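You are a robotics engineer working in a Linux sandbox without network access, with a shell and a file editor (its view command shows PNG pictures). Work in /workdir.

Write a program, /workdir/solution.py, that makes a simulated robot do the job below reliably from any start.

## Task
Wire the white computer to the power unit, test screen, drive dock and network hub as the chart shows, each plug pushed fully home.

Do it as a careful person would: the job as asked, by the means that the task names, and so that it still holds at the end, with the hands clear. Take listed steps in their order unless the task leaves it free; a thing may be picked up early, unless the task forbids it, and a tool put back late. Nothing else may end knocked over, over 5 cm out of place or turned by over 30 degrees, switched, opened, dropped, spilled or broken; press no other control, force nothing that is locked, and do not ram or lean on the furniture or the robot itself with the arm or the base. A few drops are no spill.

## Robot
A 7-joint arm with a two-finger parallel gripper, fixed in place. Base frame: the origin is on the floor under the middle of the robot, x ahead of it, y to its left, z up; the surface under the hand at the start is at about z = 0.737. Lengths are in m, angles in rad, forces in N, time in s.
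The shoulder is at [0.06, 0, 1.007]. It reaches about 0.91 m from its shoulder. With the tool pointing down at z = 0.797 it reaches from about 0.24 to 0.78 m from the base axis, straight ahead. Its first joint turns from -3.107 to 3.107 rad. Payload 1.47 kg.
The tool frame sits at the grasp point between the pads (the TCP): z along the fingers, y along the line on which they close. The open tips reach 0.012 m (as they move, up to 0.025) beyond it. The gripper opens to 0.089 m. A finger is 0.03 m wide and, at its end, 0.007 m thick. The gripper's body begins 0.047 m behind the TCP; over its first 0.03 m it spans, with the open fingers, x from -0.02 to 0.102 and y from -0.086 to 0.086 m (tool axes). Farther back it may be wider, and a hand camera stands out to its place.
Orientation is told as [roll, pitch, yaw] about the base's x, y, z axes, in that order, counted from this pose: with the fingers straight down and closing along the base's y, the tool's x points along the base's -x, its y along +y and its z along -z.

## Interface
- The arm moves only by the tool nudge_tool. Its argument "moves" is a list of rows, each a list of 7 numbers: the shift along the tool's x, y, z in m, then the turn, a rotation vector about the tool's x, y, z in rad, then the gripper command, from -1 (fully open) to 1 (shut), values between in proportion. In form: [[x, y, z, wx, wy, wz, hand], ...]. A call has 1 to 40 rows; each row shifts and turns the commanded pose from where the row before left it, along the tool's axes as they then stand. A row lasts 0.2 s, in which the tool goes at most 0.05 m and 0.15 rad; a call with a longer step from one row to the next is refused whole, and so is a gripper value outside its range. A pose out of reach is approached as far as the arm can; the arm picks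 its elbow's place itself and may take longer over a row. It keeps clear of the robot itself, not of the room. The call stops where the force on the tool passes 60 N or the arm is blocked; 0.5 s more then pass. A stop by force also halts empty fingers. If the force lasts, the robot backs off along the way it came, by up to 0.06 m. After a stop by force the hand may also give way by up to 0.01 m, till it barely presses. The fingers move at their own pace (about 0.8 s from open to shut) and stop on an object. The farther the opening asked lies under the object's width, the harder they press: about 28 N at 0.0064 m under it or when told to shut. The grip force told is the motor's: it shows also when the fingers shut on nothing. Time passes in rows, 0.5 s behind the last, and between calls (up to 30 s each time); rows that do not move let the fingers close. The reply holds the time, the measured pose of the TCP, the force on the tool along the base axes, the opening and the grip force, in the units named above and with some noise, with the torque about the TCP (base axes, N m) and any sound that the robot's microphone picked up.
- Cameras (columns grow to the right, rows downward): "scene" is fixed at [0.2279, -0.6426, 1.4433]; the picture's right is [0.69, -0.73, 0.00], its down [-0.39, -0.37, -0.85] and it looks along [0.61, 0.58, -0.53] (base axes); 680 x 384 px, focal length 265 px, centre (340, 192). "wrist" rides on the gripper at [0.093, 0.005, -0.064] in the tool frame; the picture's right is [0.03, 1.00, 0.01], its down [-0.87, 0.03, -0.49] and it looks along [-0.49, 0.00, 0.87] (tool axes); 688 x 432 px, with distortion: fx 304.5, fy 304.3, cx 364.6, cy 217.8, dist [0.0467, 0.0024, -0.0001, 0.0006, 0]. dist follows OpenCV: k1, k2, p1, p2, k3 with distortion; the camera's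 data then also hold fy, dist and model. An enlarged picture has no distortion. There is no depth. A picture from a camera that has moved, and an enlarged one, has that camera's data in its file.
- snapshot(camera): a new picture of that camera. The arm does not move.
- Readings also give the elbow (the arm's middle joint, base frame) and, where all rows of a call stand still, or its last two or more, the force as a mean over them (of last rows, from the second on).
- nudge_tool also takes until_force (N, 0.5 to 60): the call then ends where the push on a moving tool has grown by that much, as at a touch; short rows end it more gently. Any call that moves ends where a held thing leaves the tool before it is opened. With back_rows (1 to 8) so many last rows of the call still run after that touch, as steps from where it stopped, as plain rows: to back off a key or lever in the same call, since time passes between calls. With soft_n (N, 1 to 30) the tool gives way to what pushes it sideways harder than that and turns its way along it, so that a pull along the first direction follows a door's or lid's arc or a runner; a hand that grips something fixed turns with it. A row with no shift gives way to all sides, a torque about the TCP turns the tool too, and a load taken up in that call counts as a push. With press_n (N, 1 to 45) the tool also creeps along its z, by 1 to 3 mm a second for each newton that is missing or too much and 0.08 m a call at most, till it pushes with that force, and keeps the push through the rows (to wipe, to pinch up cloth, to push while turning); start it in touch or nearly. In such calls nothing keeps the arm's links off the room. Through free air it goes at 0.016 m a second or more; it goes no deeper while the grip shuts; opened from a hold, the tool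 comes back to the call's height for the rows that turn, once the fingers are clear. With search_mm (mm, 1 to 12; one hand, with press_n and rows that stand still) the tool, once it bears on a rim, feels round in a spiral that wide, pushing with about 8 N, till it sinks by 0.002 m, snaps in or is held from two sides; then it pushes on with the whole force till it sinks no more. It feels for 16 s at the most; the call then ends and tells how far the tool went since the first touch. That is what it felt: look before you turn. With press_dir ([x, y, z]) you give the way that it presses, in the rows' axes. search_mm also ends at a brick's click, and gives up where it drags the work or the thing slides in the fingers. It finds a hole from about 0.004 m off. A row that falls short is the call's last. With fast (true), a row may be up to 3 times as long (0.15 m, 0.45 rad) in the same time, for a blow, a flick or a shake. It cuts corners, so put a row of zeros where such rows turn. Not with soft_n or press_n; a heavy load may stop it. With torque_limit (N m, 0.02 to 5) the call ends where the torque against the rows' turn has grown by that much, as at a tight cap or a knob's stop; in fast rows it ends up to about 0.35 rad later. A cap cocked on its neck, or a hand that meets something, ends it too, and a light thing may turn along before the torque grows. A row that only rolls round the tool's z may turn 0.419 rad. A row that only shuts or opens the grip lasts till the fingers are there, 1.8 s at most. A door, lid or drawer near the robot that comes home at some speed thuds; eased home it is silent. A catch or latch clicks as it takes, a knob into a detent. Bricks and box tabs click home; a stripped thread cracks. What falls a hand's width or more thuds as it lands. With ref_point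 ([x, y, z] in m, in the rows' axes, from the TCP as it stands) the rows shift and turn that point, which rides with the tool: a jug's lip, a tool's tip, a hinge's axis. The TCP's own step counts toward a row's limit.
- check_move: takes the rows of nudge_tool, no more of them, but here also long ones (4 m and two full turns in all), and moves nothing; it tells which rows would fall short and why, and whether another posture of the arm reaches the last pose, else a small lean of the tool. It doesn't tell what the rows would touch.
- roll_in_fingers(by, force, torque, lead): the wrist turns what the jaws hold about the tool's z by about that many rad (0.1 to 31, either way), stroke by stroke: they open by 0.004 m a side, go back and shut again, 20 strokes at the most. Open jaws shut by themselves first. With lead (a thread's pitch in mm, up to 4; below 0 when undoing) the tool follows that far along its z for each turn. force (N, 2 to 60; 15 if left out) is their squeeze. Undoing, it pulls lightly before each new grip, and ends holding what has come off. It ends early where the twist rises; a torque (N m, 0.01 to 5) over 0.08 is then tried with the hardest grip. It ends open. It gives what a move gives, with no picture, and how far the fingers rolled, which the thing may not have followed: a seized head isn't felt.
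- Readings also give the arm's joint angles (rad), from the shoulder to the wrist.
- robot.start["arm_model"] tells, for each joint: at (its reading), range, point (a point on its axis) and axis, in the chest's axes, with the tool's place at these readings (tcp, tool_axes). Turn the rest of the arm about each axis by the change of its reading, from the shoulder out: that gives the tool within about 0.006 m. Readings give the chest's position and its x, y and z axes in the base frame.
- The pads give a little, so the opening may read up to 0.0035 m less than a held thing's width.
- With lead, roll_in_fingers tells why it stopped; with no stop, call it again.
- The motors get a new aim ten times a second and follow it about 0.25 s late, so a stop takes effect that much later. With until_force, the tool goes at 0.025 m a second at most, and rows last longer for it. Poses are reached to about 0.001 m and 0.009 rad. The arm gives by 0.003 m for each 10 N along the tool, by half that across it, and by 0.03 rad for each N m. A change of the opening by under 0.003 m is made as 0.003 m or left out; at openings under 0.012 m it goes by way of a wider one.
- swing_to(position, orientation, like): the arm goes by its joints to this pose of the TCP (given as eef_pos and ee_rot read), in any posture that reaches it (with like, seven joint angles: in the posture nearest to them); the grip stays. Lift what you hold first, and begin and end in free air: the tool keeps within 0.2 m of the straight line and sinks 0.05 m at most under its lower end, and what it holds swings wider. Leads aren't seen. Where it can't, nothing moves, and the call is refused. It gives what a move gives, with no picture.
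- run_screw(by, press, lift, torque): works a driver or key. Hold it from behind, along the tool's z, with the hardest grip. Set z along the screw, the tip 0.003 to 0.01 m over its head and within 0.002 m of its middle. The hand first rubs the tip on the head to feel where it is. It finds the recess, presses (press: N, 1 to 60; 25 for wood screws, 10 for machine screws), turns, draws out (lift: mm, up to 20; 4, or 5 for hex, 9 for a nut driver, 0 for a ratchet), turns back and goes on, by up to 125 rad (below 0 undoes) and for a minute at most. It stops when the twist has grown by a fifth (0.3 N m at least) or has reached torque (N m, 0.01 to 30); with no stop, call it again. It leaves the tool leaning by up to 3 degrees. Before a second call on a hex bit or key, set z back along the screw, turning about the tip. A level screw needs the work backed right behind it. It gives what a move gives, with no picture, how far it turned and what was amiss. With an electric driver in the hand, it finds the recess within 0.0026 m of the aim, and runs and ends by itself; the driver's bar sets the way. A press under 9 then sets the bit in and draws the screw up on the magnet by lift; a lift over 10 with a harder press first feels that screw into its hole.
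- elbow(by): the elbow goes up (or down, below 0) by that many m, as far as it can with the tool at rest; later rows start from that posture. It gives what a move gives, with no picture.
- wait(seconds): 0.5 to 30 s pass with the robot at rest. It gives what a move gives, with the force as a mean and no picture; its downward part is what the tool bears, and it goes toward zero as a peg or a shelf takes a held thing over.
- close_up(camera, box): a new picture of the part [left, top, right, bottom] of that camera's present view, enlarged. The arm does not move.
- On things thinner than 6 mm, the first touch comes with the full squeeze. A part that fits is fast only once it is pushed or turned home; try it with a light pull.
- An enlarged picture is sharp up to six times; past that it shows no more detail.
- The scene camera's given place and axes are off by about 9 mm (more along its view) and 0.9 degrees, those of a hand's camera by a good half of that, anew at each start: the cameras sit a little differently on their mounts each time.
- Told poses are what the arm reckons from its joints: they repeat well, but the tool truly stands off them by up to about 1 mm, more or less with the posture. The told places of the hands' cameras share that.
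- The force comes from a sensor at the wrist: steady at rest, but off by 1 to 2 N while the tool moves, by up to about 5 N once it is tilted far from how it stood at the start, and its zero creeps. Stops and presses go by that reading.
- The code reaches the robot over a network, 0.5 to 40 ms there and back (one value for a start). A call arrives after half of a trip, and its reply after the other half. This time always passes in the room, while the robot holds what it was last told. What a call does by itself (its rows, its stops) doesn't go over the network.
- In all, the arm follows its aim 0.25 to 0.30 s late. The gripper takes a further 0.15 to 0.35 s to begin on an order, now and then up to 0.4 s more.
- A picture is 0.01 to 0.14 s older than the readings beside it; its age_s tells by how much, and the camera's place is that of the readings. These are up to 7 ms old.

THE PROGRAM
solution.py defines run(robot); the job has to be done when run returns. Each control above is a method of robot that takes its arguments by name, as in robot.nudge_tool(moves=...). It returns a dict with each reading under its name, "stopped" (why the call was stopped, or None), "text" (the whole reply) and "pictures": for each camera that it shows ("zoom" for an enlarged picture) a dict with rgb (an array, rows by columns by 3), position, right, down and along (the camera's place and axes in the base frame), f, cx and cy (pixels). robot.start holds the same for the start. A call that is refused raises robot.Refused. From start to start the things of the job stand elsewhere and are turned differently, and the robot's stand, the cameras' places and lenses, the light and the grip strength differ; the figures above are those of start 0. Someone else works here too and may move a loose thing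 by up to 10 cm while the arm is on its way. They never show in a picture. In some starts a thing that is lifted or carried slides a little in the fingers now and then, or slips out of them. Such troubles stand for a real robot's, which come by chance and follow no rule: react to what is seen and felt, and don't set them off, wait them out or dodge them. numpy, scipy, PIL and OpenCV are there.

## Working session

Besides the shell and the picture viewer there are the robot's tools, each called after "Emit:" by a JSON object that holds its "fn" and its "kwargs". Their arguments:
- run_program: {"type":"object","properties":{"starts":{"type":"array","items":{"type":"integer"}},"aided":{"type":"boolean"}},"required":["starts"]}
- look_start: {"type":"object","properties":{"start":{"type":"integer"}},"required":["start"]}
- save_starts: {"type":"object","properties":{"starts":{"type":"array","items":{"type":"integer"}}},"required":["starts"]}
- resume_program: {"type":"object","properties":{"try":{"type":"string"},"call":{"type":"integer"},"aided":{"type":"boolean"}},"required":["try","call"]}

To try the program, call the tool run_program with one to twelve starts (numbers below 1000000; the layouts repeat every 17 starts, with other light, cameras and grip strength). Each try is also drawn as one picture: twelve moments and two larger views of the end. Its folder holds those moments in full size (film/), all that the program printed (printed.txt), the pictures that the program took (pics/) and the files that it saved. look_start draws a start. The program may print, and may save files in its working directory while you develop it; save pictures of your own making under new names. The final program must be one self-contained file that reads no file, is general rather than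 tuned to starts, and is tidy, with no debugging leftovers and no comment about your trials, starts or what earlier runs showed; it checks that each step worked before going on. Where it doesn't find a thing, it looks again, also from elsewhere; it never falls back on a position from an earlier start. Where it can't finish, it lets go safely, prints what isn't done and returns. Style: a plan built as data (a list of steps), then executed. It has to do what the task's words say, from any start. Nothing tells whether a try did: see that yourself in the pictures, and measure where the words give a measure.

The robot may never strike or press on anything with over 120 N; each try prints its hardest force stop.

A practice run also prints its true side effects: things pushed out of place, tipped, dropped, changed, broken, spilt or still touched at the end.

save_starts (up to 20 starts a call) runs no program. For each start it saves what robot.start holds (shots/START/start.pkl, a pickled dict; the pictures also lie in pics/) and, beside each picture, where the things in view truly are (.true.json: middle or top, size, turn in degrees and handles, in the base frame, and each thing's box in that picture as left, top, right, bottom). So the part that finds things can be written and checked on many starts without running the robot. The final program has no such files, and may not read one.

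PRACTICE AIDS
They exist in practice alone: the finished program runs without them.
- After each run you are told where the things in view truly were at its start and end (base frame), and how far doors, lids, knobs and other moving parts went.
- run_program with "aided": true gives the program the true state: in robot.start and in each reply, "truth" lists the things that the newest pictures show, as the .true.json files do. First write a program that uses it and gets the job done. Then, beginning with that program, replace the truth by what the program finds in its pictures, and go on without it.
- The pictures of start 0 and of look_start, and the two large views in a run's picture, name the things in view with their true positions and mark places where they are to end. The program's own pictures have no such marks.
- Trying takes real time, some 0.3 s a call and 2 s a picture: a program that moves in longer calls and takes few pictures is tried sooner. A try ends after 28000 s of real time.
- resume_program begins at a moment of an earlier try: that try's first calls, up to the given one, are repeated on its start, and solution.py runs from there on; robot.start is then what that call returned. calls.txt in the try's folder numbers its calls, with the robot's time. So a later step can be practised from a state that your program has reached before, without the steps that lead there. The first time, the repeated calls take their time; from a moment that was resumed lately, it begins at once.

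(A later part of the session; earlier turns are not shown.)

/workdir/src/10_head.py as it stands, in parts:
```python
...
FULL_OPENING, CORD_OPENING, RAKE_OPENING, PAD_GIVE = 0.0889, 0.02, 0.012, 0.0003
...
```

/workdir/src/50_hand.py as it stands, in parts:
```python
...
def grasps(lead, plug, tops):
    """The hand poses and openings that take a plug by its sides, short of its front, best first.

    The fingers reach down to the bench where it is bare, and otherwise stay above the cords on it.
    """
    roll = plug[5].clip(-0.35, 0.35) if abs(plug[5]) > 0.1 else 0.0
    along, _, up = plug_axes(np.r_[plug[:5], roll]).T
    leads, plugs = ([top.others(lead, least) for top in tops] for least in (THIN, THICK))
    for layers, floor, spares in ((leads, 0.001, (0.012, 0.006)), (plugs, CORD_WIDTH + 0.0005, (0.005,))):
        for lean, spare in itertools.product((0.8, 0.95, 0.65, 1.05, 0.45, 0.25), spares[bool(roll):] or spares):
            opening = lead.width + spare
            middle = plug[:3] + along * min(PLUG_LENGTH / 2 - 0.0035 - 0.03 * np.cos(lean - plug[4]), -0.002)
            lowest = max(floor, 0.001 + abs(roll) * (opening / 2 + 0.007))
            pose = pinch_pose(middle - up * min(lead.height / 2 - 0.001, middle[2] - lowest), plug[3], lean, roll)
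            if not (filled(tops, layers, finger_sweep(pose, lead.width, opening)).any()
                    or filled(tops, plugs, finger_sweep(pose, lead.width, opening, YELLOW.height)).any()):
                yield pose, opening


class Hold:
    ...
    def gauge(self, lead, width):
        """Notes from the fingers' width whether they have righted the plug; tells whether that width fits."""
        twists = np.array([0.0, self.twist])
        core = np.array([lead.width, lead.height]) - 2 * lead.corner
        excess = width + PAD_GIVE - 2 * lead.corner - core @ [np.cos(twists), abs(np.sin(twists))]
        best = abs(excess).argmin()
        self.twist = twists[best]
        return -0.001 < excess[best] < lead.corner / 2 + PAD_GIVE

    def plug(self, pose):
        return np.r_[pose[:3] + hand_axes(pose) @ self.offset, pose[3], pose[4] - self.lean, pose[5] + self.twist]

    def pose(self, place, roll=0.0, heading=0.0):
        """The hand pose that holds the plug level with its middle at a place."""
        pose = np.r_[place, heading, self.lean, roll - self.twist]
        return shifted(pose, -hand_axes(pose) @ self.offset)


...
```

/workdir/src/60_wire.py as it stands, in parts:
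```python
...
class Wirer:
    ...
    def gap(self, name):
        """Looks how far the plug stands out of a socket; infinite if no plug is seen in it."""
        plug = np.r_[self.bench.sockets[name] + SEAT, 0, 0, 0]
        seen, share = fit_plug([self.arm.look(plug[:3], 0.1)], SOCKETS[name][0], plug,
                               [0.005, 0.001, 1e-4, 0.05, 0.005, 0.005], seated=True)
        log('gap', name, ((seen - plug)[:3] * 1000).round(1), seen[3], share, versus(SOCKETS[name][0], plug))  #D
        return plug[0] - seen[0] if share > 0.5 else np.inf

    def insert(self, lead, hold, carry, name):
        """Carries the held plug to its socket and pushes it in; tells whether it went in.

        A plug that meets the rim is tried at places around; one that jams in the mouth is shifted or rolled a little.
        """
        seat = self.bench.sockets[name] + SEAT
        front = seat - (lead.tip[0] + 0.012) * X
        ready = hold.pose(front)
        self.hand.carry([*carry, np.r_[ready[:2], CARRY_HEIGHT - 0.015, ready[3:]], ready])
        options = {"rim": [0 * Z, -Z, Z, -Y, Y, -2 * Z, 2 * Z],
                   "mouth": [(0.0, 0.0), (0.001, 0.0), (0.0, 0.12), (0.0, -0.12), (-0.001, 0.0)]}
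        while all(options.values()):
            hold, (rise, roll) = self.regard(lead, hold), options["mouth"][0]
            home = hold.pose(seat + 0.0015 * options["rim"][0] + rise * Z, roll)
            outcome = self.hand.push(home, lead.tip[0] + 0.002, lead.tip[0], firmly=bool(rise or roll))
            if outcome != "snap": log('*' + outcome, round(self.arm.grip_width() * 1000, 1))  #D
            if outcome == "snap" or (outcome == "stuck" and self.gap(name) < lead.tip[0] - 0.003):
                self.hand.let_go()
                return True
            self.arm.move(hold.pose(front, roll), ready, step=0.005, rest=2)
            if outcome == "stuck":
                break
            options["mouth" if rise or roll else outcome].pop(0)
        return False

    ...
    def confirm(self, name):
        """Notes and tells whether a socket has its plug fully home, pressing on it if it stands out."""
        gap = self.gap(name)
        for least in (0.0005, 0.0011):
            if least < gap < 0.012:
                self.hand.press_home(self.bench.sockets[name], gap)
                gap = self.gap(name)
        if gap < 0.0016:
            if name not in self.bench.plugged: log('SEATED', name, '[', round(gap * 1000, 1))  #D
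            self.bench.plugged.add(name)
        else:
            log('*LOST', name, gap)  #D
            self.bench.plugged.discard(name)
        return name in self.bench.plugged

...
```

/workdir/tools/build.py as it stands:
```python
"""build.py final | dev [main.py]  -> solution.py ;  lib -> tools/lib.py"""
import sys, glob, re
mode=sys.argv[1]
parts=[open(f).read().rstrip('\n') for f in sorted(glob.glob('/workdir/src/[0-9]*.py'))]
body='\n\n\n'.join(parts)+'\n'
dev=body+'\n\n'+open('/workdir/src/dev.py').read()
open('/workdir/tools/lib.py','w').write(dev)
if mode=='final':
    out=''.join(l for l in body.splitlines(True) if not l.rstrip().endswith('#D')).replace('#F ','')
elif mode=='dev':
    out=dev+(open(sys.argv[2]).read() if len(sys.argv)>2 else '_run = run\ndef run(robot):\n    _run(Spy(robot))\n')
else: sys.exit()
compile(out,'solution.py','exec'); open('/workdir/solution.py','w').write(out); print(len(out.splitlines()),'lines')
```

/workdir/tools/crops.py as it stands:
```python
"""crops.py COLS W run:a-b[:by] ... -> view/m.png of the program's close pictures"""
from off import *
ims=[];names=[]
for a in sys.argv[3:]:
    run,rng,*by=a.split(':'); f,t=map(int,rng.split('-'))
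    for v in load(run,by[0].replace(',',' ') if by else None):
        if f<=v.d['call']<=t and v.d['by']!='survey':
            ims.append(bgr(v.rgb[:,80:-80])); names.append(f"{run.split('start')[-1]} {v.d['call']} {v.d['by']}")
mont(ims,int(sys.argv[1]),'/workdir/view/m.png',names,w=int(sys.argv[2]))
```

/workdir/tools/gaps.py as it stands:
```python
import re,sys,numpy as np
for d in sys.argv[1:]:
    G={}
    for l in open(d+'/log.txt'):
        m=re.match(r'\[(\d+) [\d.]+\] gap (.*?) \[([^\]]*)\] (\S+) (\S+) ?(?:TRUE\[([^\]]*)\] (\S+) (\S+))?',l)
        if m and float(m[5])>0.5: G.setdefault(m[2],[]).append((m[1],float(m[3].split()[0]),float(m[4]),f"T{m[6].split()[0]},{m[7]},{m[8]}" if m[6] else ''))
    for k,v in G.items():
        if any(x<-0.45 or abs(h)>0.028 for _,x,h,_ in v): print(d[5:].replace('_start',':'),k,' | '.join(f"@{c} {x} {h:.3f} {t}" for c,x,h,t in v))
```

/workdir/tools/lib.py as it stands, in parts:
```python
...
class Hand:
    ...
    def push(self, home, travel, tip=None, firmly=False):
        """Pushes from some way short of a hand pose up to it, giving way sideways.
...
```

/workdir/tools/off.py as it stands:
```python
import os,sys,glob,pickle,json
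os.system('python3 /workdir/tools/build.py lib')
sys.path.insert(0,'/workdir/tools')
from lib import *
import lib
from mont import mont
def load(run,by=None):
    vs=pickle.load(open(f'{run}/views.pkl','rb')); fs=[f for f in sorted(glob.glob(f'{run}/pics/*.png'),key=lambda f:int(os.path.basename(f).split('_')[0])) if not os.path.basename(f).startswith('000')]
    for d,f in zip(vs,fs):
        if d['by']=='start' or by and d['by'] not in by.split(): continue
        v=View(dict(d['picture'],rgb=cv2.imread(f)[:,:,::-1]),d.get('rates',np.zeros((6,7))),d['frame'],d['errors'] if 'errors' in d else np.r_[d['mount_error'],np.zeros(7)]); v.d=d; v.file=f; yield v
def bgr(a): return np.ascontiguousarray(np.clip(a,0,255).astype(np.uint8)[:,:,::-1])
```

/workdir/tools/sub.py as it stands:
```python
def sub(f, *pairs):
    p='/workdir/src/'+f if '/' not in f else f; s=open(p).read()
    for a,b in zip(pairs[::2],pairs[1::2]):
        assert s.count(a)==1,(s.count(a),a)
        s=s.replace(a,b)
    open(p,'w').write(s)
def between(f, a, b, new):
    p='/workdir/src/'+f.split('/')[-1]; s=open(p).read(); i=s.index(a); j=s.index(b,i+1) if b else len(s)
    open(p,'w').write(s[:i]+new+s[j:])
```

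```bash
cd /workdir && for R in $(ls -d runs/0* | tail -2); do echo $R; tools/lg $R 15 75 | grep -v 'fit_roll\|inspect' | sed -E 's/(push [^]]*\]) \[([^ ]*)[^]]*\] \[[^]]*\]/\1\2/; s/^[0-9]+ push/p/; s/(regard [^]]*\]) \[[^]]*\]/\1/' | cut -c1-80 | tr '\n' ';'; done; python3 tools/resume.py runs/049_start10203 355 "DEV['tries']=5" "plan=plan[:5]; wirer.attempts[BLUE]=2"
```

```text
runs/053_start10207
15 *high .35;17 hover [-. -.0004 -. -.0005 -.0028 .0003] .9895;19 SETBACK white video lead the fingers closed on nothing;27 loose [(1.1, ([-.157, -.029, -.916]))];36 *high .35;38 hover [-. -.0005 . -.0002 .0001 -.0002] 1.0;40 closed .0224;40 *twist .31;41 regard [-. 1. .] .7917 TRUE[. .3 .5] 0 90;42 SETBACK white video lead the lead was caught or lost on the way;runs/054_start10207
15 *high .35;17 hover [-.0001 -.0004 -. .0002 . -.0001] 1.0;19 closed .0224;19 *twist .35;20 regard [-.4 1.5 .] .7872 TRUE[.6 -.3 -.6] 0 90;27 regard [-.6 -1. .] .617 TRUE[.9 1. -.5] 0 89;p [-8.7 .3 -1.1]-4.7;p [-7.6 -.2 -1.1]-6.3;p [-6.7 -1.1 -.6]-8.8;p [-6.6 -1. -.6]-10.7;p [-6.4 -.8 -.5]-14.4;34 *mouth 22.4;36 regard [.2 -.4 -.] .6489 TRUE[.7 .7 -.2] 0 92;p [-9.2 .5 .4]-4.;p [-9. .8 -.3]-6.8;p [-9.1 1.3 -.8]-10.4;p [-9. 1.4 -.6]-14.5;42 *rim 22.4;44 regard [.2 -.2 -.] .6064 TRUE[.4 .4 .] 1 92;p [-8.2 .1 -.2]-2.1;p [-7.6 -.2 -.3]-5.8;p [-6.7 -.5 -.1]-6.6;p [-6.6 -.5 .1]-8.8;p [-6.2 -.7 -.]-12.5;p [-6. -.7 -.1]-14.6;p [-5.9 -.6 -.1]-17.4;p [-6. -.7 -.1]-20.7;p [-5.9 -.9 .1]-23.6;55 *mouth 22.4;57 regard [-.1 -.3 .] .6277 TRUE[.6 .6 -.3] -0 89;p [-8.7 -. -.1]-4.;p [-8.4 -.2 -.]-6.7;p [-7.8 -.5 -.]-9.6;p [-7.8 -.5 .2]-11.8;p [-7.9 -.6 -.]-15.2;64 *rim 22.4;66 regard [-.1 -.3 .] .617 TRUE[.6 .9 -.6] -0 90;p [-9. .8 -.1]-2.4;p [-8.8 1.4 -.9]-7.4;p [-8.9 1.6 -1.1]-10.9;p [-8.8 1.5 -1.]-12.3;p [-8.9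 1.6 -1.2]-16.6;73 *rim 22.4;74 *width .0224;1576 lines
```

Emit:
{"fn": "resume_program", "kwargs": {"try": "049_start10203", "call": 354}}

```text
start 10203: the program ran to its end; ended at 622 s after 114 calls; force stops 0; side effects: none; picture: runs/055_start10203/film.png
truly, at the start (base frame, m): black lead middle [0.551, 0.273, 0.739]; black plug middle [0.464, 0.442, 0.742], turned 54.0 degrees; black plug middle [0.552, 0.083, 0.742], turned 162.0 degrees; yellow lead middle [0.503, 0.178, 0.739]; yellow plug middle [0.463, 0.361, 0.742], turned 31.0 degrees; yellow plug middle [0.436, 0.012, 0.742], turned 136.0 degrees; white lead middle [0.514, 0.426, 0.74]; white plug middle [0.496, 0.587, 0.741], turned 10.0 degrees; white plug middle [0.523, 0.264, 0.742], turned 176.0 degrees; blue lead middle [0.611, 0.143, 0.739]; blue plug middle [0.586, 0.299, 0.741], turned 12.0 degrees; blue plug middle [0.604, -0.014, 0.741], turned 169.0 degrees
truly, at the end (base frame, m): black lead middle [0.556, 0.441, 0.75]; black plug middle [0.647, 0.558, 0.771], turned -91.0 degrees; black plug middle [0.635, 0.331, 0.771], turned -92.0 degrees; yellow lead middle [0.502, 0.177, 0.739]; yellow plug middle [0.463, 0.361, 0.742], turned 31.0 degrees; yellow plug middle [0.435, 0.01, 0.742], turned 136.0 degrees; white lead middle [0.561, 0.382, 0.755]; white plug middle [0.641, 0.439, 0.772], turned -93.0 degrees; white plug middle [0.632, 0.288, 0.77], turned -93.0 degrees; blue lead middle [0.542, 0.136, 0.763]; blue plug middle [0.628, 0.194, 0.772], turned -93.0 degrees; blue plug middle [0.62, 0.058, 0.772], turned -93.0 degrees
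6 plugged
```

```bash
cd /workdir && R=$(ls -d runs/0* | tail -1); python3 tools/summ.py $R | cut -c1-900
```

```text
055_start10203: @10 no grasp; @14 covered; @15 drag blu 7 .4 [-.05 -.04] [-.05 -.07]; @32 no grasp; @37 high ; ok; ok
```

```bash
cd /workdir && cat > tools/pp <<'E'
#!/bin/bash
tools/lg $1 $2 $3 | grep -v 'fit_roll\|inspect\|loose' | sed -E 's/push \[([^ ]*)[^]]*\] \[([^ ]*)[^]]*\] \[[^]]*\]/push\1:\2/; s/^[0-9]+ push//; s/(regard [^]]*\]) \[[^]]*\]/\1/; s/hover \[[^]]*\]/hover/' | cut -c1-80 | tr '\n' ';'; echo
E
chmod +x tools/pp; tools/pp runs/049_start10207 130 210; tools/pp runs/050_start10207 29 48; tools/pp runs/054_start10207 75 160; for r in runs/047_start850*; do grep 'mv carry' $r/log.txt | sed -E 's/.* w ([0-9.]+) q.*/\1/' | uniq | awk '{printf "%s ",$1*1000}' | cut -c1-110; echo; done | grep .;  tools/py tools/crops.py 5 250 runs/053_start10207:7-41
```

```text
130 *high ;132 hover 1.0;135 regard [-.1 .6 .] .8526 ;144 regard [-.3 .1 .] .8526 ;-8.4:-2.4;-7.5:-4.6;-6.6:-5.9;-6.4:-8.5;-6.:-11.;-4.7:-11.9;-4.6:-13.6;-4.5:-16.5;-1.8:-16.1;.1:-13.9 snap;-.:-16.5;.1:-19.8;.:-22.9;.:-26.6;163 gap computer VIDEO [.3 .1 -.] -.002 1.0 ;163 SEATED computer VIDEO [-.3;174 *high ;176 hover 1.0;179 regard [.1 .4 .] .8105 ;188 regard [.4 .2 .] .8 ;-6.9:-1.2;-6.3:-4.;-5.9:-6.1;-5.3:-8.4;-5.2:-11.5;-4.:-10.7;-3.9:-14.7;-.9:-12.7;.9:-10.2 snap;.8:-14.1;.9:-17.;1.1:-20.1;1.:-23.2;1.1:-26.6;207 gap screen VIDEO [.5 . -.] .0014 1.0 ;207 SEATED screen VIDEO [-.5;
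29 regard [-.2 .1 .] .7979 TRUE[-.1 -1.1 -.7] 0 90;-7.9:-2.4;-7.3:-4.4;-6.3:-5.8;-6.2:-8.6;-6.1:-12.6;-4.5:-12.4;-4.5:-16.7;-3.7:-17.8;-.1:-13.6 snap;.1:-15.4;.2:-18.7;.4:-21.4;.4:-24.5;.3:-28.3;48 gap computer VIDEO [.4 .1 -.] .0082 1.0 TRUE[.4 -.4 -.4] 1 90;48 SEATED computer VIDEO [-.4;
86 *laid out [.02 .02];86 SETBACK white video lead the plug did not go in;102 *high .35;104 hover 1.0;106 closed .0227;106 *twist .22;107 regard [-.1 .1 .] .7708 TRUE[.4 -.2 .3] -4 84;114 regard [.2 -.5 .] .5208 TRUE[.2 -.2 -.2] -2 91;-7.8:-2.6;-6.8:-4.6;-6.1:-6.6;-5.7:-9.1;-4.8:-11.2;-4.7:-13.5;-4.6:-16.7;-4.2:-18.7;-4.2:-22.7;-4.1:-23.8;-4.2:-26.1;-4.:-29.4;-4.:-32.4;-3.9:-35.1;-3.8:-37.5;4.:-30.2 snap;135 gap computer VIDEO [-.9 -.4 -.] .0271 1.0 TRUE[-.7 -1.3 .6] 1 86;-1.4:-2.4;-.6:-6.2;-.5:-8.3;-.4:-10.8;-.1:-14.;.4:-16.7;.5:-20.5;.8:-24.4;.9:-28.4;1.:-32.5;152 *pressed .0009;153 gap computer VIDEO [-.7 .1 -.] .0066 .9383 TRUE[.4 -.4 -1.4] -0 94;153 SEATED computer VIDEO [.7;
12.2 20.9 16.7 17.1 16.7 17.1 14.8 15.2 
11.9 20.9 21.2 16.8 17.1 15.1 14.8 15.1 
12 20.8 21.2 20.8 17.2 16.8 14.8 15.2 14.8 15.2 
12 20.7 21.2 20.7 16.8 17.3 16.8 14.7 15.2 14.7 15.2 14.7 
12.1 20.7 16.8 17.2 15.1 14.8 15.1 14.8 15.1 
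12 20.8 21.3 17.2 16.9 17.2 14.8 15.1 14.8 
12 21.2 20.8 16.8 17.2 16.8 14.8 15.2 
```

View /workdir/view/m.png

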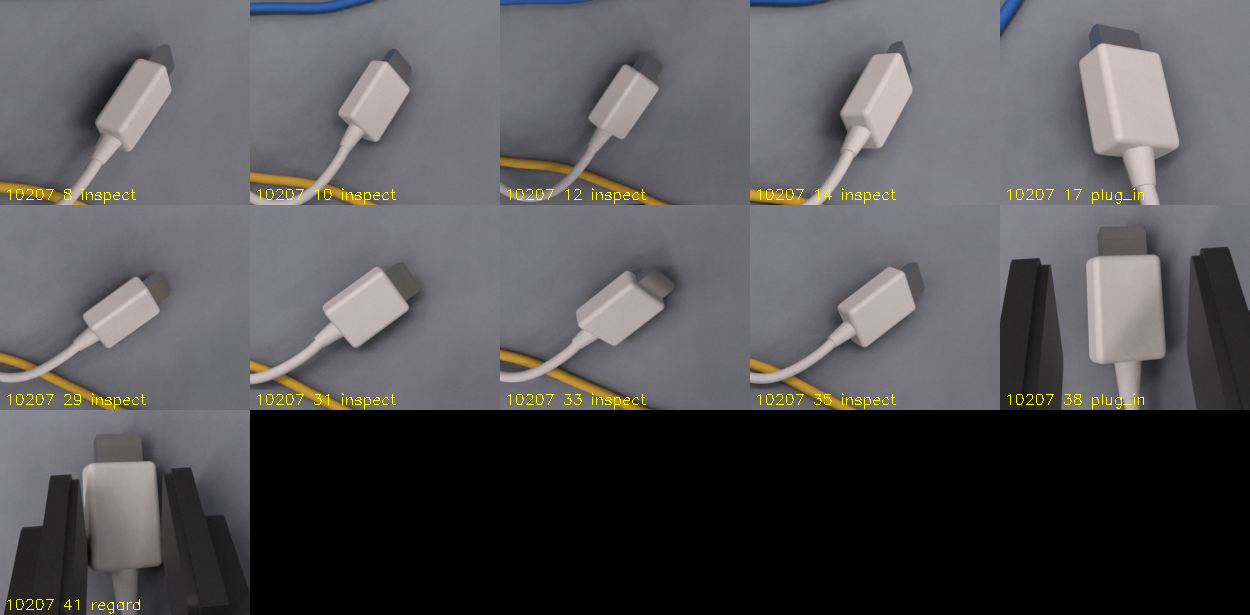

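```bash
cd /workdir && tools/py - <<'E'
from sub import *
sub('src/50_hand.py',
'''    roll = plug[5].clip(-0.35, 0.35) if abs(plug[5]) > 0.1 else 0.0
''',
'''    roll = plug[5] - np.copysign(0.4, plug[5]) if abs(plug[5]) > 0.45 else plug[5] * (abs(plug[5]) > 0.1)
''',
'''and otherwise stay above the cords on it.
''',
'''and otherwise stay above the cords on it.
    They roll with a tilted plug, and take one that is tilted far by its edges.
''')
sub('src/60_wire.py',
'''one that jams in the mouth is shifted or rolled a little.
''',
'''one that jams in the mouth is shifted or rolled a little,
        or left there for a better grip if it is deep enough to stay.
''',
'''            outcome = self.hand.push(home, lead.tip[0] + 0.002, lead.tip[0], firmly=bool(rise or roll))
''',
'''            again = bool(rise or roll)
            outcome = self.hand.push(home, lead.tip[0] + 0.002, lead.tip[0], firmly=again)
''',
'''            if outcome == "snap" or (outcome == "stuck" and self.gap(name) < lead.tip[0] - 0.003):
''',
'''            lodged = outcome == "mouth" and again and home[0] - self.arm.pose()[0] < lead.tip[0] - 0.0028
            if outcome == "snap" or lodged or (outcome == "stuck" and self.gap(name) < lead.tip[0] / 2):
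''',
'''options["mouth" if rise or roll else outcome]''','''options["mouth" if again else outcome]''',
'''if least < gap < 0.012:''','''if least < gap < 0.0045:''')
E
python3 tools/resume.py runs/049_start10207 $(cat /tmp/c) "S['plugged']={'power 19 V','computer 19 V','screen VIDEO'}; DEV['tries']=3" "plan=plan[:4]"
```

```text
1580 lines
```

Emit:
{"fn": "resume_program", "kwargs": {"try": "048_start10207", "call": 389}}

```text
start 10207: the program ran to its end; ended at 658 s after 74 calls; force stops 0; side effects: none; picture: runs/056_start10207/film.png
truly, at the start (base frame, m): black lead middle [0.463, 0.375, 0.75]; black plug middle [0.453, 0.181, 0.753], turned 168.0 degrees; yellow lead middle [0.556, 0.205, 0.752]; yellow plug middle [0.623, 0.384, 0.753], turned -5.0 degrees; yellow plug middle [0.432, 0.06, 0.753], turned 142.0 degrees; white lead middle [0.549, 0.33, 0.75]; white plug middle [0.494, 0.485, 0.752], turned 20.0 degrees; white plug middle [0.606, 0.176, 0.752], turned -160.0 degrees; blue lead middle [0.593, 0.136, 0.75]; blue plug middle [0.586, 0.295, 0.753], turned -2.0 degrees; blue plug middle [0.611, -0.022, 0.752], turned -173.0 degrees
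truly, at the end (base frame, m): black lead middle [0.533, 0.423, 0.767]; black plug middle [0.613, 0.54, 0.782], turned -84.0 degrees; black plug middle [0.634, 0.314, 0.783], turned -85.0 degrees; yellow lead middle [0.466, 0.312, 0.752]; yellow plug middle [0.575, 0.465, 0.753], turned -51.0 degrees; yellow plug middle [0.44, 0.125, 0.753], turned -161.0 degrees; white lead middle [0.501, 0.374, 0.759]; white plug middle [0.623, 0.422, 0.783], turned -88.0 degrees; white plug middle [0.505, 0.261, 0.758], turned -117.0 degrees; blue lead middle [0.581, 0.161, 0.75]; blue plug middle [0.537, 0.315, 0.752], turned 21.0 degrees; blue plug middle [0.607, 0.004, 0.752], turned -173.0 degrees
3 plugged
```

Emit:
{"fn": "resume_program", "kwargs": {"try": "048_start10207", "call": 429}}

```text
start 10207: the program ran to its end; ended at 728 s after 73 calls; force stops 0; side effects: none; picture: runs/057_start10207/film.png
truly, at the start (base frame, m): black lead middle [0.463, 0.375, 0.75]; black plug middle [0.453, 0.181, 0.753], turned 168.0 degrees; yellow lead middle [0.556, 0.205, 0.752]; yellow plug middle [0.623, 0.384, 0.753], turned -5.0 degrees; yellow plug middle [0.432, 0.06, 0.753], turned 142.0 degrees; white lead middle [0.549, 0.33, 0.75]; white plug middle [0.494, 0.485, 0.752], turned 20.0 degrees; white plug middle [0.606, 0.176, 0.752], turned -160.0 degrees; blue lead middle [0.593, 0.136, 0.75]; blue plug middle [0.586, 0.295, 0.753], turned -2.0 degrees; blue plug middle [0.611, -0.022, 0.752], turned -173.0 degrees
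truly, at the end (base frame, m): black lead middle [0.533, 0.423, 0.768]; black plug middle [0.613, 0.54, 0.782], turned -84.0 degrees; black plug middle [0.634, 0.314, 0.783], turned -85.0 degrees; yellow lead middle [0.447, 0.335, 0.751]; yellow plug middle [0.562, 0.478, 0.753], turned -57.0 degrees; yellow plug middle [0.424, 0.15, 0.753], turned -160.0 degrees; white lead middle [0.491, 0.399, 0.76]; white plug middle [0.623, 0.422, 0.783], turned -89.0 degrees; white plug middle [0.475, 0.295, 0.758], turned -123.0 degrees; blue lead middle [0.581, 0.161, 0.75]; blue plug middle [0.537, 0.315, 0.752], turned 21.0 degrees; blue plug middle [0.607, 0.004, 0.752], turned -173.0 degrees
3 plugged
```

Emit:
{"fn": "resume_program", "kwargs": {"try": "048_start10207", "call": 299}}

```text
start 10207: the program ran to its end; ended at 532 s after 71 calls; force stops 0; side effects: none; picture: runs/058_start10207/film.png
truly, at the start (base frame, m): black lead middle [0.463, 0.375, 0.75]; black plug middle [0.453, 0.181, 0.753], turned 168.0 degrees; yellow lead middle [0.556, 0.205, 0.752]; yellow plug middle [0.623, 0.384, 0.753], turned -5.0 degrees; yellow plug middle [0.432, 0.06, 0.753], turned 142.0 degrees; white lead middle [0.549, 0.33, 0.75]; white plug middle [0.494, 0.485, 0.752], turned 20.0 degrees; white plug middle [0.606, 0.176, 0.752], turned -160.0 degrees; blue lead middle [0.593, 0.136, 0.75]; blue plug middle [0.586, 0.295, 0.753], turned -2.0 degrees; blue plug middle [0.611, -0.022, 0.752], turned -173.0 degrees
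truly, at the end (base frame, m): black lead middle [0.534, 0.424, 0.765]; black plug middle [0.613, 0.54, 0.782], turned -84.0 degrees; black plug middle [0.634, 0.314, 0.783], turned -85.0 degrees; yellow lead middle [0.474, 0.259, 0.751]; yellow plug middle [0.58, 0.416, 0.754], turned -47.0 degrees; yellow plug middle [0.43, 0.073, 0.753], turned -171.0 degrees; white lead middle [0.522, 0.375, 0.758]; white plug middle [0.623, 0.423, 0.782], turned -90.0 degrees; white plug middle [0.514, 0.253, 0.757], turned -129.0 degrees; blue lead middle [0.58, 0.162, 0.75]; blue plug middle [0.531, 0.313, 0.752], turned 25.0 degrees; blue plug middle [0.607, 0.005, 0.752], turned -173.0 degrees
3 plugged
```

```bash
cd /workdir && for R in $(ls -d runs/0* | tail -3); do echo $R; tools/pp $R 15 200 | cut -c1-1100; done
```

```text
runs/056_start10207
15 *high .19;17 hover .99;19 closed .0127;19 *width .0127;21 SETBACK white video lead the lead was caught or lost on the way;38 *high .31;40 hover 1.0;42 closed .0235;42 *twist .4;42 *width .0235;42 SETBACK white video lead the plug sat askew in the fingers;60 *roll .7011;61 *drag whi 4 [-.18 .04] [. .07];
runs/057_start10207
15 *high .3;17 hover 1.0;19 closed .0235;19 *twist .4;19 *width .0235;19 SETBACK white video lead the plug sat askew in the fingers;37 *high .3;39 hover 1.0;41 closed .0235;41 *twist .4;41 *width .0235;41 SETBACK white video lead the plug sat askew in the fingers;59 *roll .7029;60 *drag whi 4 [-.21 .07] [.01 .07];
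runs/058_start10207
15 *high .08;17 hover 1.0;19 closed .0235;19 *twist .4;19 *width .0235;19 SETBACK white video lead the plug sat askew in the fingers;35 hover .9355;37 closed .0232;37 *width .0232;43 *laid out [-.02 .02];43 SETBACK white video lead the plug sat askew in the fingers;57 *roll .7006;58 *drag whi 20 [-.11 .19] [.01 .05];
```

```bash
cd /workdir && tools/py - <<'E'
from sub import *
sub('src/50_hand.py',
'''        core = np.array([lead.width, lead.height]) - 2 * lead.corner
        excess = width + PAD_GIVE - 2 * lead.corner - core @ [np.cos(twists), abs(np.sin(twists))]
''',
'''        excess = width + PAD_GIVE - lead.width * np.cos(twists) - lead.height * abs(np.sin(twists))
''')
E
python3 tools/resume.py runs/049_start10207 $(cat /tmp/c) "S['plugged']={'power 19 V','computer 19 V','screen VIDEO'}; DEV['tries']=3" "plan=plan[:4]"
```

```text
1579 lines
```

Emit:
{"fn": "resume_program", "kwargs": {"try": "048_start10207", "call": 429}}

```text
start 10207: the program ran to its end; ended at 685 s after 53 calls; force stops 0; side effects: none; picture: runs/059_start10207/film.png
truly, at the start (base frame, m): black lead middle [0.463, 0.375, 0.75]; black plug middle [0.453, 0.181, 0.753], turned 168.0 degrees; yellow lead middle [0.556, 0.205, 0.752]; yellow plug middle [0.623, 0.384, 0.753], turned -5.0 degrees; yellow plug middle [0.432, 0.06, 0.753], turned 142.0 degrees; white lead middle [0.549, 0.33, 0.75]; white plug middle [0.494, 0.485, 0.752], turned 20.0 degrees; white plug middle [0.606, 0.176, 0.752], turned -160.0 degrees; blue lead middle [0.593, 0.136, 0.75]; blue plug middle [0.586, 0.295, 0.753], turned -2.0 degrees; blue plug middle [0.611, -0.022, 0.752], turned -173.0 degrees
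truly, at the end (base frame, m): black lead middle [0.533, 0.424, 0.766]; black plug middle [0.613, 0.54, 0.782], turned -84.0 degrees; black plug middle [0.634, 0.314, 0.783], turned -85.0 degrees; yellow lead middle [0.468, 0.263, 0.751]; yellow plug middle [0.579, 0.421, 0.754], turned -42.0 degrees; yellow plug middle [0.426, 0.08, 0.753], turned -163.0 degrees; white lead middle [0.551, 0.345, 0.766]; white plug middle [0.623, 0.422, 0.783], turned -87.0 degrees; white plug middle [0.637, 0.27, 0.783], turned -85.0 degrees; blue lead middle [0.582, 0.162, 0.75]; blue plug middle [0.543, 0.316, 0.752], turned 17.0 degrees; blue plug middle [0.607, 0.004, 0.752], turned -173.0 degrees
4 plugged
```

Emit:
{"fn": "resume_program", "kwargs": {"try": "048_start10207", "call": 299}}

```text
start 10207: the program ran to its end; ended at 487 s after 52 calls; force stops 0; side effects: none; picture: runs/060_start10207/film.png
truly, at the start (base frame, m): black lead middle [0.463, 0.375, 0.75]; black plug middle [0.453, 0.181, 0.753], turned 168.0 degrees; yellow lead middle [0.556, 0.205, 0.752]; yellow plug middle [0.623, 0.384, 0.753], turned -5.0 degrees; yellow plug middle [0.432, 0.06, 0.753], turned 142.0 degrees; white lead middle [0.549, 0.33, 0.75]; white plug middle [0.494, 0.485, 0.752], turned 20.0 degrees; white plug middle [0.606, 0.176, 0.752], turned -160.0 degrees; blue lead middle [0.593, 0.136, 0.75]; blue plug middle [0.586, 0.295, 0.753], turned -2.0 degrees; blue plug middle [0.611, -0.022, 0.752], turned -173.0 degrees
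truly, at the end (base frame, m): black lead middle [0.533, 0.423, 0.767]; black plug middle [0.613, 0.54, 0.782], turned -84.0 degrees; black plug middle [0.634, 0.314, 0.783], turned -85.0 degrees; yellow lead middle [0.486, 0.24, 0.753]; yellow plug middle [0.593, 0.4, 0.754], turned -44.0 degrees; yellow plug middle [0.427, 0.056, 0.753], turned -178.0 degrees; white lead middle [0.549, 0.34, 0.768]; white plug middle [0.623, 0.421, 0.783], turned -84.0 degrees; white plug middle [0.637, 0.27, 0.783], turned -85.0 degrees; blue lead middle [0.58, 0.162, 0.75]; blue plug middle [0.532, 0.313, 0.752], turned 25.0 degrees; blue plug middle [0.607, 0.005, 0.752], turned -173.0 degrees
4 plugged
```

```bash
cd /workdir && for R in $(ls -d runs/0* | tail -2); do echo $R; tools/pp $R 15 200 | cut -c1-1300; done
```

```text
runs/059_start10207
15 *high .3;17 hover 1.0;19 closed .0235;19 *twist .4;20 regard [. .6 .] .7895 ;27 regard [.4 .1 .] .6064 ;-7.7:-3.1;-6.8:-5.1;-6.3:-7.;-5.3:-10.2;-5.1:-12.3;-4.2:-13.2;-4.1:-14.8;-4.1:-18.8;-4.:-22.2;.2:-18.2 snap;.3:-20.5;.3:-24.3;.3:-27.4;.5:-30.5;.5:-34.3;47 gap computer VIDEO [.1 .4 -.] .0081 1.0 ;47 SEATED computer VIDEO [-.1;
runs/060_start10207
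15 *high .08;17 hover 1.0;19 closed .0235;19 *twist .4;20 regard [.1 .6 .] .8526 ;27 regard [.3 .1 -.] .4316 ;-8.:-2.4;-7.1:-5.;-6.5:-6.8;-6.:-9.3;-6.:-13.5;-5.:-14.4;-5.1:-17.1;-2.7:-18.4;-1.1:-17.;-1.2:-20.5 snap;-.8:-23.7;-.1:-27.4;.3:-29.2;.3:-33.8;46 gap computer VIDEO [.1 .4 -.] .0034 .9425 ;46 SEATED computer VIDEO [-.1;
```

```bash
cd /workdir && python3 tools/build.py dev; cat > tools/ss <<'E'
#!/bin/bash
python3 tools/summ.py "$@" | sed -e 's/\[[^]]*\]//g; s/  */ /g; s/ok; //g; s/^[0-9]*_start//; s/@[0-9]* high ; //g; s/@[0-9]* no grasp; //g; s/@[0-9]* covered; //g; s/ ;/;/g' | cut -c1-${W:-600}; python3 tools/gaps.py "$@"
E
chmod +x tools/ss
```

```text
1566 lines
```

Emit:
{"fn": "run_program", "kwargs": {"starts": [11900,11901,11903,11904,11907,11908,11909,11910,11920,11924]}}

```text
start 11900: the program ran to its end; ended at 613 s after 434 calls; force stops 0; side effects: none; picture: runs/061_start11900/film.png
truly, at the start (base frame, m): black lead middle [0.477, 0.214, 0.74]; black plug middle [0.587, 0.367, 0.743], turned -43.0 degrees; black plug middle [0.443, 0.024, 0.743], turned -175.0 degrees; yellow lead middle [0.596, 0.095, 0.74]; yellow plug middle [0.646, 0.28, 0.744], turned -26.0 degrees; yellow plug middle [0.567, -0.098, 0.743], turned 166.0 degrees; white lead middle [0.621, 0.245, 0.74]; white plug middle [0.61, 0.409, 0.742], turned 4.0 degrees; white plug middle [0.634, 0.081, 0.742], turned -175.0 degrees; blue lead middle [0.576, 0.085, 0.74]; blue plug middle [0.562, 0.24, 0.742], turned 22.0 degrees; blue plug middle [0.52, -0.056, 0.742], turned 137.0 degrees
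truly, at the end (base frame, m): black lead middle [0.622, 0.376, 0.755]; black plug middle [0.73, 0.462, 0.773], turned -101.0 degrees; black plug middle [0.686, 0.239, 0.773], turned -101.0 degrees; yellow lead middle [0.547, -0.018, 0.754]; yellow plug middle [0.651, 0.058, 0.773], turned -101.0 degrees; yellow plug middle [0.61, -0.151, 0.773], turned -102.0 degrees; white lead middle [0.613, 0.286, 0.755]; white plug middle [0.707, 0.345, 0.773], turned -102.0 degrees; white plug middle [0.677, 0.196, 0.773], turned -101.0 degrees; blue lead middle [0.567, 0.057, 0.758]; blue plug middle [0.658, 0.104, 0.773], turned -101.0 degrees; blue plug middle [0.632, -0.03, 0.773], turned -101.0 degrees
All eight plugs are home.

start 11901: the program ran to its end; ended at 544 s after 393 calls; force stops 0; side effects: none; picture: runs/061_start11901/film.png
truly, at the start (base frame, m): black lead middle [0.402, 0.249, 0.739]; black plug middle [0.358, 0.438, 0.742], turned 2.0 degrees; black plug middle [0.455, 0.066, 0.742], turned -161.0 degrees; yellow lead middle [0.495, 0.183, 0.739]; yellow plug middle [0.47, 0.374, 0.742], turned 29.0 degrees; yellow plug middle [0.505, -0.014, 0.742], turned -175.0 degrees; white lead middle [0.536, 0.326, 0.74]; white plug middle [0.519, 0.487, 0.741], turned 23.0 degrees; white plug middle [0.53, 0.162, 0.743], turned 177.0 degrees; blue lead middle [0.547, 0.154, 0.739]; blue plug middle [0.51, 0.309, 0.741], turned 14.0 degrees; blue plug middle [0.574, -0.003, 0.741], turned -173.0 degrees; blue circuit board middle [0.706, -0.184, 0.756], turned -119.0 degrees; rib rest middle [0.704, -0.187, 0.741], turned -119.0 degrees; cream top shell middle [0.592, -0.306, 0.741], turned -111.0 degrees
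truly, at the end (base frame, m): black lead middle [0.437, 0.505, 0.757]; black plug middle [0.5, 0.625, 0.772], turned -77.0 degrees; black plug middle [0.551, 0.403, 0.771], turned -77.0 degrees; yellow lead middle [0.527, 0.108, 0.758]; yellow plug middle [0.594, 0.224, 0.772], turned -77.0 degrees; yellow plug middle [0.642, 0.016, 0.772], turned -77.0 degrees; white lead middle [0.463, 0.425, 0.759]; white plug middle [0.527, 0.508, 0.772], turned -77.0 degrees; white plug middle [0.56, 0.36, 0.773], turned -78.0 degrees; blue lead middle [0.517, 0.19, 0.759]; blue plug middle [0.582, 0.268, 0.772], turned -77.0 degrees; blue plug middle [0.612, 0.136, 0.772], turned -77.0 degrees
All eight plugs are home.

start 11903: the program ran to its end; ended at 837 s after 585 calls; force stops 0; side effects: none; picture: runs/061_start11903/film.png
truly, at the start (base frame, m): black lead middle [0.552, 0.273, 0.739]; black plug middle [0.462, 0.44, 0.742], turned 57.0 degrees; black plug middle [0.551, 0.084, 0.742], turned 161.0 degrees; yellow lead middle [0.505, 0.177, 0.739]; yellow plug middle [0.463, 0.36, 0.742], turned 31.0 degrees; yellow plug middle [0.435, 0.018, 0.742], turned 128.0 degrees; white lead middle [0.513, 0.425, 0.74]; white plug middle [0.495, 0.585, 0.741], turned 9.0 degrees; white plug middle [0.521, 0.263, 0.742], turned 174.0 degrees; blue lead middle [0.612, 0.144, 0.739]; blue plug middle [0.586, 0.3, 0.741], turned 10.0 degrees; blue plug middle [0.604, -0.011, 0.741], turned 165.0 degrees
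truly, at the end (base frame, m): black lead middle [0.557, 0.439, 0.751]; black plug middle [0.647, 0.559, 0.772], turned -93.0 degrees; black plug middle [0.635, 0.331, 0.772], turned -93.0 degrees; yellow lead middle [0.53, 0.052, 0.758]; yellow plug middle [0.627, 0.147, 0.771], turned -93.0 degrees; yellow plug middle [0.616, -0.065, 0.772], turned -93.0 degrees; white lead middle [0.561, 0.382, 0.756]; white plug middle [0.641, 0.439, 0.772], turned -93.0 degrees; white plug middle [0.633, 0.287, 0.772], turned -93.0 degrees; blue lead middle [0.544, 0.137, 0.759]; blue plug middle [0.627, 0.194, 0.772], turned -94.0 degrees; blue plug middle [0.62, 0.057, 0.771], turned -93.0 degrees
All eight plugs are home.

start 11904: the program ran to its end; ended at 608 s after 434 calls; force stops 0; side effects: none; picture: runs/061_start11904/film.png
truly, at the start (base frame, m): black lead middle [0.331, 0.309, 0.725]; black plug middle [0.416, 0.443, 0.737], turned -81.0 degrees; black plug middle [0.366, 0.124, 0.737], turned -154.0 degrees; yellow lead middle [0.331, -0.035, 0.728]; yellow plug middle [0.411, 0.121, 0.738], turned -52.0 degrees; yellow plug middle [0.381, -0.206, 0.738], turned -130.0 degrees; white lead middle [0.441, 0.153, 0.734]; white plug middle [0.42, 0.316, 0.737], turned 12.0 degrees; white plug middle [0.447, -0.01, 0.737], turned 178.0 degrees; blue lead middle [0.527, 0.083, 0.734]; blue plug middle [0.514, 0.238, 0.736], turned 21.0 degrees; blue plug middle [0.522, -0.071, 0.736], turned 155.0 degrees
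truly, at the end (base frame, m): black lead middle [0.511, 0.346, 0.749]; black plug middle [0.602, 0.454, 0.767], turned -91.0 degrees; black plug middle [0.6, 0.226, 0.767], turned -91.0 degrees; yellow lead middle [0.508, -0.055, 0.75]; yellow plug middle [0.599, 0.042, 0.767], turned -90.0 degrees; yellow plug middle [0.597, -0.171, 0.767], turned -91.0 degrees; white lead middle [0.518, 0.266, 0.757]; white plug middle [0.601, 0.334, 0.767], turned -91.0 degrees; white plug middle [0.599, 0.182, 0.767], turned -90.0 degrees; blue lead middle [0.517, 0.023, 0.751]; blue plug middle [0.598, 0.088, 0.767], turned -90.0 degrees; blue plug middle [0.597, -0.048, 0.767], turned -91.0 degrees
All eight plugs are home.

start 11907: the program ran to its end; ended at 599 s after 426 calls; force stops 0; side effects: none; picture: runs/061_start11907/film.png
truly, at the start (base frame, m): black lead middle [0.464, 0.377, 0.75]; black plug middle [0.407, 0.564, 0.753], turned 29.0 degrees; black plug middle [0.454, 0.182, 0.753], turned 168.0 degrees; yellow lead middle [0.555, 0.206, 0.752]; yellow plug middle [0.612, 0.387, 0.753], turned 1.0 degrees; yellow plug middle [0.432, 0.061, 0.753], turned 141.0 degrees; white lead middle [0.549, 0.33, 0.75]; white plug middle [0.494, 0.485, 0.752], turned 20.0 degrees; white plug middle [0.606, 0.176, 0.752], turned -160.0 degrees; blue lead middle [0.593, 0.136, 0.75]; blue plug middle [0.586, 0.295, 0.753], turned -2.0 degrees; blue plug middle [0.611, -0.022, 0.752], turned -173.0 degrees
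truly, at the end (base frame, m): black lead middle [0.534, 0.424, 0.764]; black plug middle [0.614, 0.541, 0.783], turned -85.0 degrees; black plug middle [0.634, 0.314, 0.783], turned -85.0 degrees; yellow lead middle [0.569, 0.026, 0.768]; yellow plug middle [0.651, 0.13, 0.782], turned -85.0 degrees; yellow plug middle [0.67, -0.082, 0.783], turned -86.0 degrees; white lead middle [0.55, 0.344, 0.766]; white plug middle [0.624, 0.421, 0.783], turned -85.0 degrees; white plug middle [0.637, 0.27, 0.783], turned -85.0 degrees; blue lead middle [0.57, 0.108, 0.77]; blue plug middle [0.645, 0.176, 0.783], turned -85.0 degrees; blue plug middle [0.657, 0.041, 0.783], turned -85.0 degrees
All eight plugs are home.

start 11908: the program ran to its end; ended at 706 s after 494 calls; force stops 0; side effects: none; picture: runs/061_start11908/film.png
truly, at the start (base frame, m): black lead middle [0.52, 0.286, 0.75]; black plug middle [0.581, 0.444, 0.753], turned -53.0 degrees; black plug middle [0.518, 0.094, 0.753], turned 176.0 degrees; yellow lead middle [0.345, 0.23, 0.741]; yellow plug middle [0.419, 0.366, 0.755], turned -72.0 degrees; yellow plug middle [0.393, 0.051, 0.754], turned -152.0 degrees; white lead middle [0.473, 0.395, 0.75]; white plug middle [0.51, 0.243, 0.753], turned -153.0 degrees; blue lead middle [0.588, 0.085, 0.75]; blue plug middle [0.589, 0.244, 0.752], turned 5.0 degrees; blue plug middle [0.56, -0.07, 0.752], turned 164.0 degrees; cream top shell middle [0.458, -0.33, 0.752], turned -80.0 degrees
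truly, at the end (base frame, m): black lead middle [0.551, 0.457, 0.767]; black plug middle [0.647, 0.555, 0.783], turned -94.0 degrees; black plug middle [0.629, 0.328, 0.783], turned -95.0 degrees; yellow lead middle [0.517, 0.051, 0.769]; yellow plug middle [0.617, 0.144, 0.783], turned -94.0 degrees; yellow plug middle [0.6, -0.068, 0.783], turned -95.0 degrees; white lead middle [0.55, 0.373, 0.774]; white plug middle [0.637, 0.435, 0.783], turned -94.0 degrees; white plug middle [0.626, 0.284, 0.783], turned -94.0 degrees; blue lead middle [0.533, 0.134, 0.771]; blue plug middle [0.618, 0.19, 0.783], turned -94.0 degrees; blue plug middle [0.608, 0.054, 0.783], turned -94.0 degrees
All eight plugs are home.

start 11909: the program ran to its end; ended at 645 s after 473 calls; force stops 0; side effects: none; picture: runs/061_start11909/film.png
truly, at the start (base frame, m): black lead middle [0.467, 0.205, 0.747]; black plug middle [0.506, 0.397, 0.748], turned -18.0 degrees; black plug middle [0.471, 0.006, 0.748], turned -175.0 degrees; yellow lead middle [0.451, 0.015, 0.745]; yellow plug middle [0.514, 0.196, 0.749], turned -4.0 degrees; yellow plug middle [0.412, -0.176, 0.749], turned 176.0 degrees; white lead middle [0.57, 0.235, 0.745]; white plug middle [0.562, 0.396, 0.748], turned 2.0 degrees; white plug middle [0.541, 0.086, 0.748], turned 147.0 degrees; blue lead middle [0.58, -0.003, 0.745]; blue plug middle [0.646, 0.135, 0.747], turned -8.0 degrees; blue plug middle [0.474, -0.109, 0.747], turned 135.0 degrees
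truly, at the end (base frame, m): black lead middle [0.603, 0.329, 0.759]; black plug middle [0.717, 0.413, 0.778], turned -104.0 degrees; black plug middle [0.661, 0.192, 0.777], turned -104.0 degrees; yellow lead middle [0.509, -0.06, 0.763]; yellow plug middle [0.619, 0.012, 0.779], turned -104.0 degrees; yellow plug middle [0.568, -0.194, 0.778], turned -104.0 degrees; white lead middle [0.591, 0.249, 0.768]; white plug middle [0.688, 0.296, 0.778], turned -103.0 degrees; white plug middle [0.651, 0.149, 0.778], turned -104.0 degrees; blue lead middle [0.541, 0.024, 0.765]; blue plug middle [0.629, 0.058, 0.778], turned -104.0 degrees; blue plug middle [0.596, -0.074, 0.778], turned -104.0 degrees
All eight plugs are home.

start 11910: the program ran to its end; ended at 676 s after 471 calls; force stops 0; side effects: none; picture: runs/061_start11910/film.png
truly, at the start (base frame, m): black lead middle [0.417, 0.414, 0.736]; black plug middle [0.369, 0.606, 0.739], turned 17.0 degrees; black plug middle [0.416, 0.22, 0.739], turned 168.0 degrees; yellow lead middle [0.491, 0.254, 0.736]; yellow plug middle [0.597, 0.407, 0.739], turned -53.0 degrees; yellow plug middle [0.427, 0.07, 0.739], turned 162.0 degrees; white lead middle [0.469, 0.38, 0.736]; white plug middle [0.483, 0.544, 0.738], turned -4.0 degrees; white plug middle [0.461, 0.215, 0.738], turned 180.0 degrees; blue lead middle [0.504, 0.102, 0.736]; blue plug middle [0.567, 0.246, 0.738], turned -23.0 degrees; blue plug middle [0.499, -0.041, 0.738], turned -144.0 degrees
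truly, at the end (base frame, m): black lead middle [0.507, 0.495, 0.752]; black plug middle [0.6, 0.602, 0.769], turned -90.0 degrees; black plug middle [0.594, 0.375, 0.769], turned -92.0 degrees; yellow lead middle [0.496, 0.092, 0.754]; yellow plug middle [0.591, 0.19, 0.769], turned -91.0 degrees; yellow plug middle [0.585, -0.022, 0.769], turned -92.0 degrees; white lead middle [0.512, 0.412, 0.758]; white plug middle [0.597, 0.482, 0.769], turned -91.0 degrees; white plug middle [0.593, 0.33, 0.768], turned -92.0 degrees; blue lead middle [0.51, 0.178, 0.756]; blue plug middle [0.59, 0.237, 0.768], turned -92.0 degrees; blue plug middle [0.586, 0.1, 0.769], turned -91.0 degrees
All eight plugs are home.

start 11920: the program ran to its end; ended at 719 s after 502 calls; force stops 0; side effects: none; picture: runs/061_start11920/film.png
truly, at the start (base frame, m): black lead middle [0.55, 0.271, 0.739]; black plug middle [0.466, 0.443, 0.742], turned 51.0 degrees; black plug middle [0.552, 0.08, 0.742], turned 165.0 degrees; yellow lead middle [0.5, 0.178, 0.739]; yellow plug middle [0.464, 0.364, 0.742], turned 30.0 degrees; yellow plug middle [0.445, -0.001, 0.742], turned 148.0 degrees; white lead middle [0.515, 0.429, 0.74]; white plug middle [0.497, 0.591, 0.741], turned 13.0 degrees; white plug middle [0.536, 0.266, 0.742], turned -170.0 degrees; blue lead middle [0.598, 0.136, 0.739]; blue plug middle [0.587, 0.296, 0.741], turned 5.0 degrees; blue plug middle [0.605, -0.023, 0.741], turned -178.0 degrees
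truly, at the end (base frame, m): black lead middle [0.556, 0.448, 0.752]; black plug middle [0.647, 0.559, 0.772], turned -92.0 degrees; black plug middle [0.635, 0.331, 0.771], turned -93.0 degrees; yellow lead middle [0.53, 0.052, 0.758]; yellow plug middle [0.627, 0.147, 0.772], turned -93.0 degrees; yellow plug middle [0.616, -0.065, 0.772], turned -93.0 degrees; white lead middle [0.559, 0.38, 0.758]; white plug middle [0.641, 0.439, 0.772], turned -93.0 degrees; white plug middle [0.633, 0.287, 0.772], turned -93.0 degrees; blue lead middle [0.543, 0.137, 0.76]; blue plug middle [0.627, 0.194, 0.772], turned -94.0 degrees; blue plug middle [0.62, 0.058, 0.771], turned -93.0 degrees
All eight plugs are home.

start 11924: the program ran to its end; ended at 569 s after 402 calls; force stops 0; side effects: none; picture: runs/061_start11924/film.png
truly, at the start (base frame, m): black lead middle [0.464, 0.375, 0.75]; black plug middle [0.454, 0.181, 0.753], turned 168.0 degrees; yellow lead middle [0.555, 0.206, 0.752]; yellow plug middle [0.615, 0.387, 0.753], turned -1.0 degrees; yellow plug middle [0.431, 0.062, 0.753], turned 140.0 degrees; white lead middle [0.55, 0.33, 0.75]; white plug middle [0.494, 0.485, 0.752], turned 20.0 degrees; white plug middle [0.606, 0.176, 0.752], turned -160.0 degrees; blue lead middle [0.593, 0.136, 0.75]; blue plug middle [0.586, 0.295, 0.753], turned -2.0 degrees; blue plug middle [0.611, -0.022, 0.752], turned -173.0 degrees
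truly, at the end (base frame, m): black lead middle [0.534, 0.424, 0.765]; black plug middle [0.614, 0.541, 0.783], turned -85.0 degrees; black plug middle [0.634, 0.314, 0.783], turned -85.0 degrees; yellow lead middle [0.569, 0.025, 0.767]; yellow plug middle [0.652, 0.13, 0.783], turned -85.0 degrees; yellow plug middle [0.67, -0.082, 0.783], turned -85.0 degrees; white lead middle [0.554, 0.345, 0.768]; white plug middle [0.624, 0.421, 0.783], turned -85.0 degrees; white plug middle [0.637, 0.27, 0.783], turned -85.0 degrees; blue lead middle [0.572, 0.102, 0.769]; blue plug middle [0.645, 0.176, 0.783], turned -85.0 degrees; blue plug middle [0.657, 0.04, 0.783], turned -84.0 degrees
All eight plugs are home.
```

```bash
cd /workdir && tools/ss runs/061_*
```

```text
11900: @176 slide whi; ok
11901: @128 high .2; ok
11903: @63 rake bla; @104 mouth 12.0; @123 stuck 12.0; @142 STOP push:row 3: the held thing left the tool; the command; @145 pressed .0027; ok(26N/31); @159 rake bla; @174 slide bla; @284 high .17; @334 slide blu; @361 rake blu; @419 drag blu 3; ok
11904: @177 slide whi; @425 refused
11907: @257 drag blu 4; ok
11908: @184 drag whi 6; @257 rake blu; @259 STOP rake:row 9: force; @318 drag blu 3; ok(34N/17); ok
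11909: @119 STOP push:row 3: the arm was blocked (hand on something ou; @120 stuck 12.0; @135 STOP push:row 3: the held thing left the tool; the command; @138 pressed .0017; ok(53N/30); @282 drag blu 4; @446 STOP push:row 2: the held thing left the tool; the command; @449 pressed .001; @464 refused
11910: @185 drag whi 6; @199 swing whi 3; @305 drag blu 3; @309 STOP draw_out:row 6: force; @332 twist .04; ok
11920: @143 !!white the lead was caught or lost on the way; @246 slide blu; @270 slide blu; @293 drag blu 3 .4; ok
11924: @68 endangered whi; @246 drag blu 9; ok
061:11903 power 19 V @124 -3.5 0.006  | @127 -2.7 0.014  | @146 0.9 -0.007  | @562 0.6 0.007 
061:11909 computer 19 V @121 -2.1 -0.006  | @124 -1.7 -0.016  | @139 -0.3 0.069  | @432 -1.0 0.061  | @450 0.0 -0.014 
061:11924 hub B @332 -0.3 -0.003  | @393 -0.5 -0.007 
```

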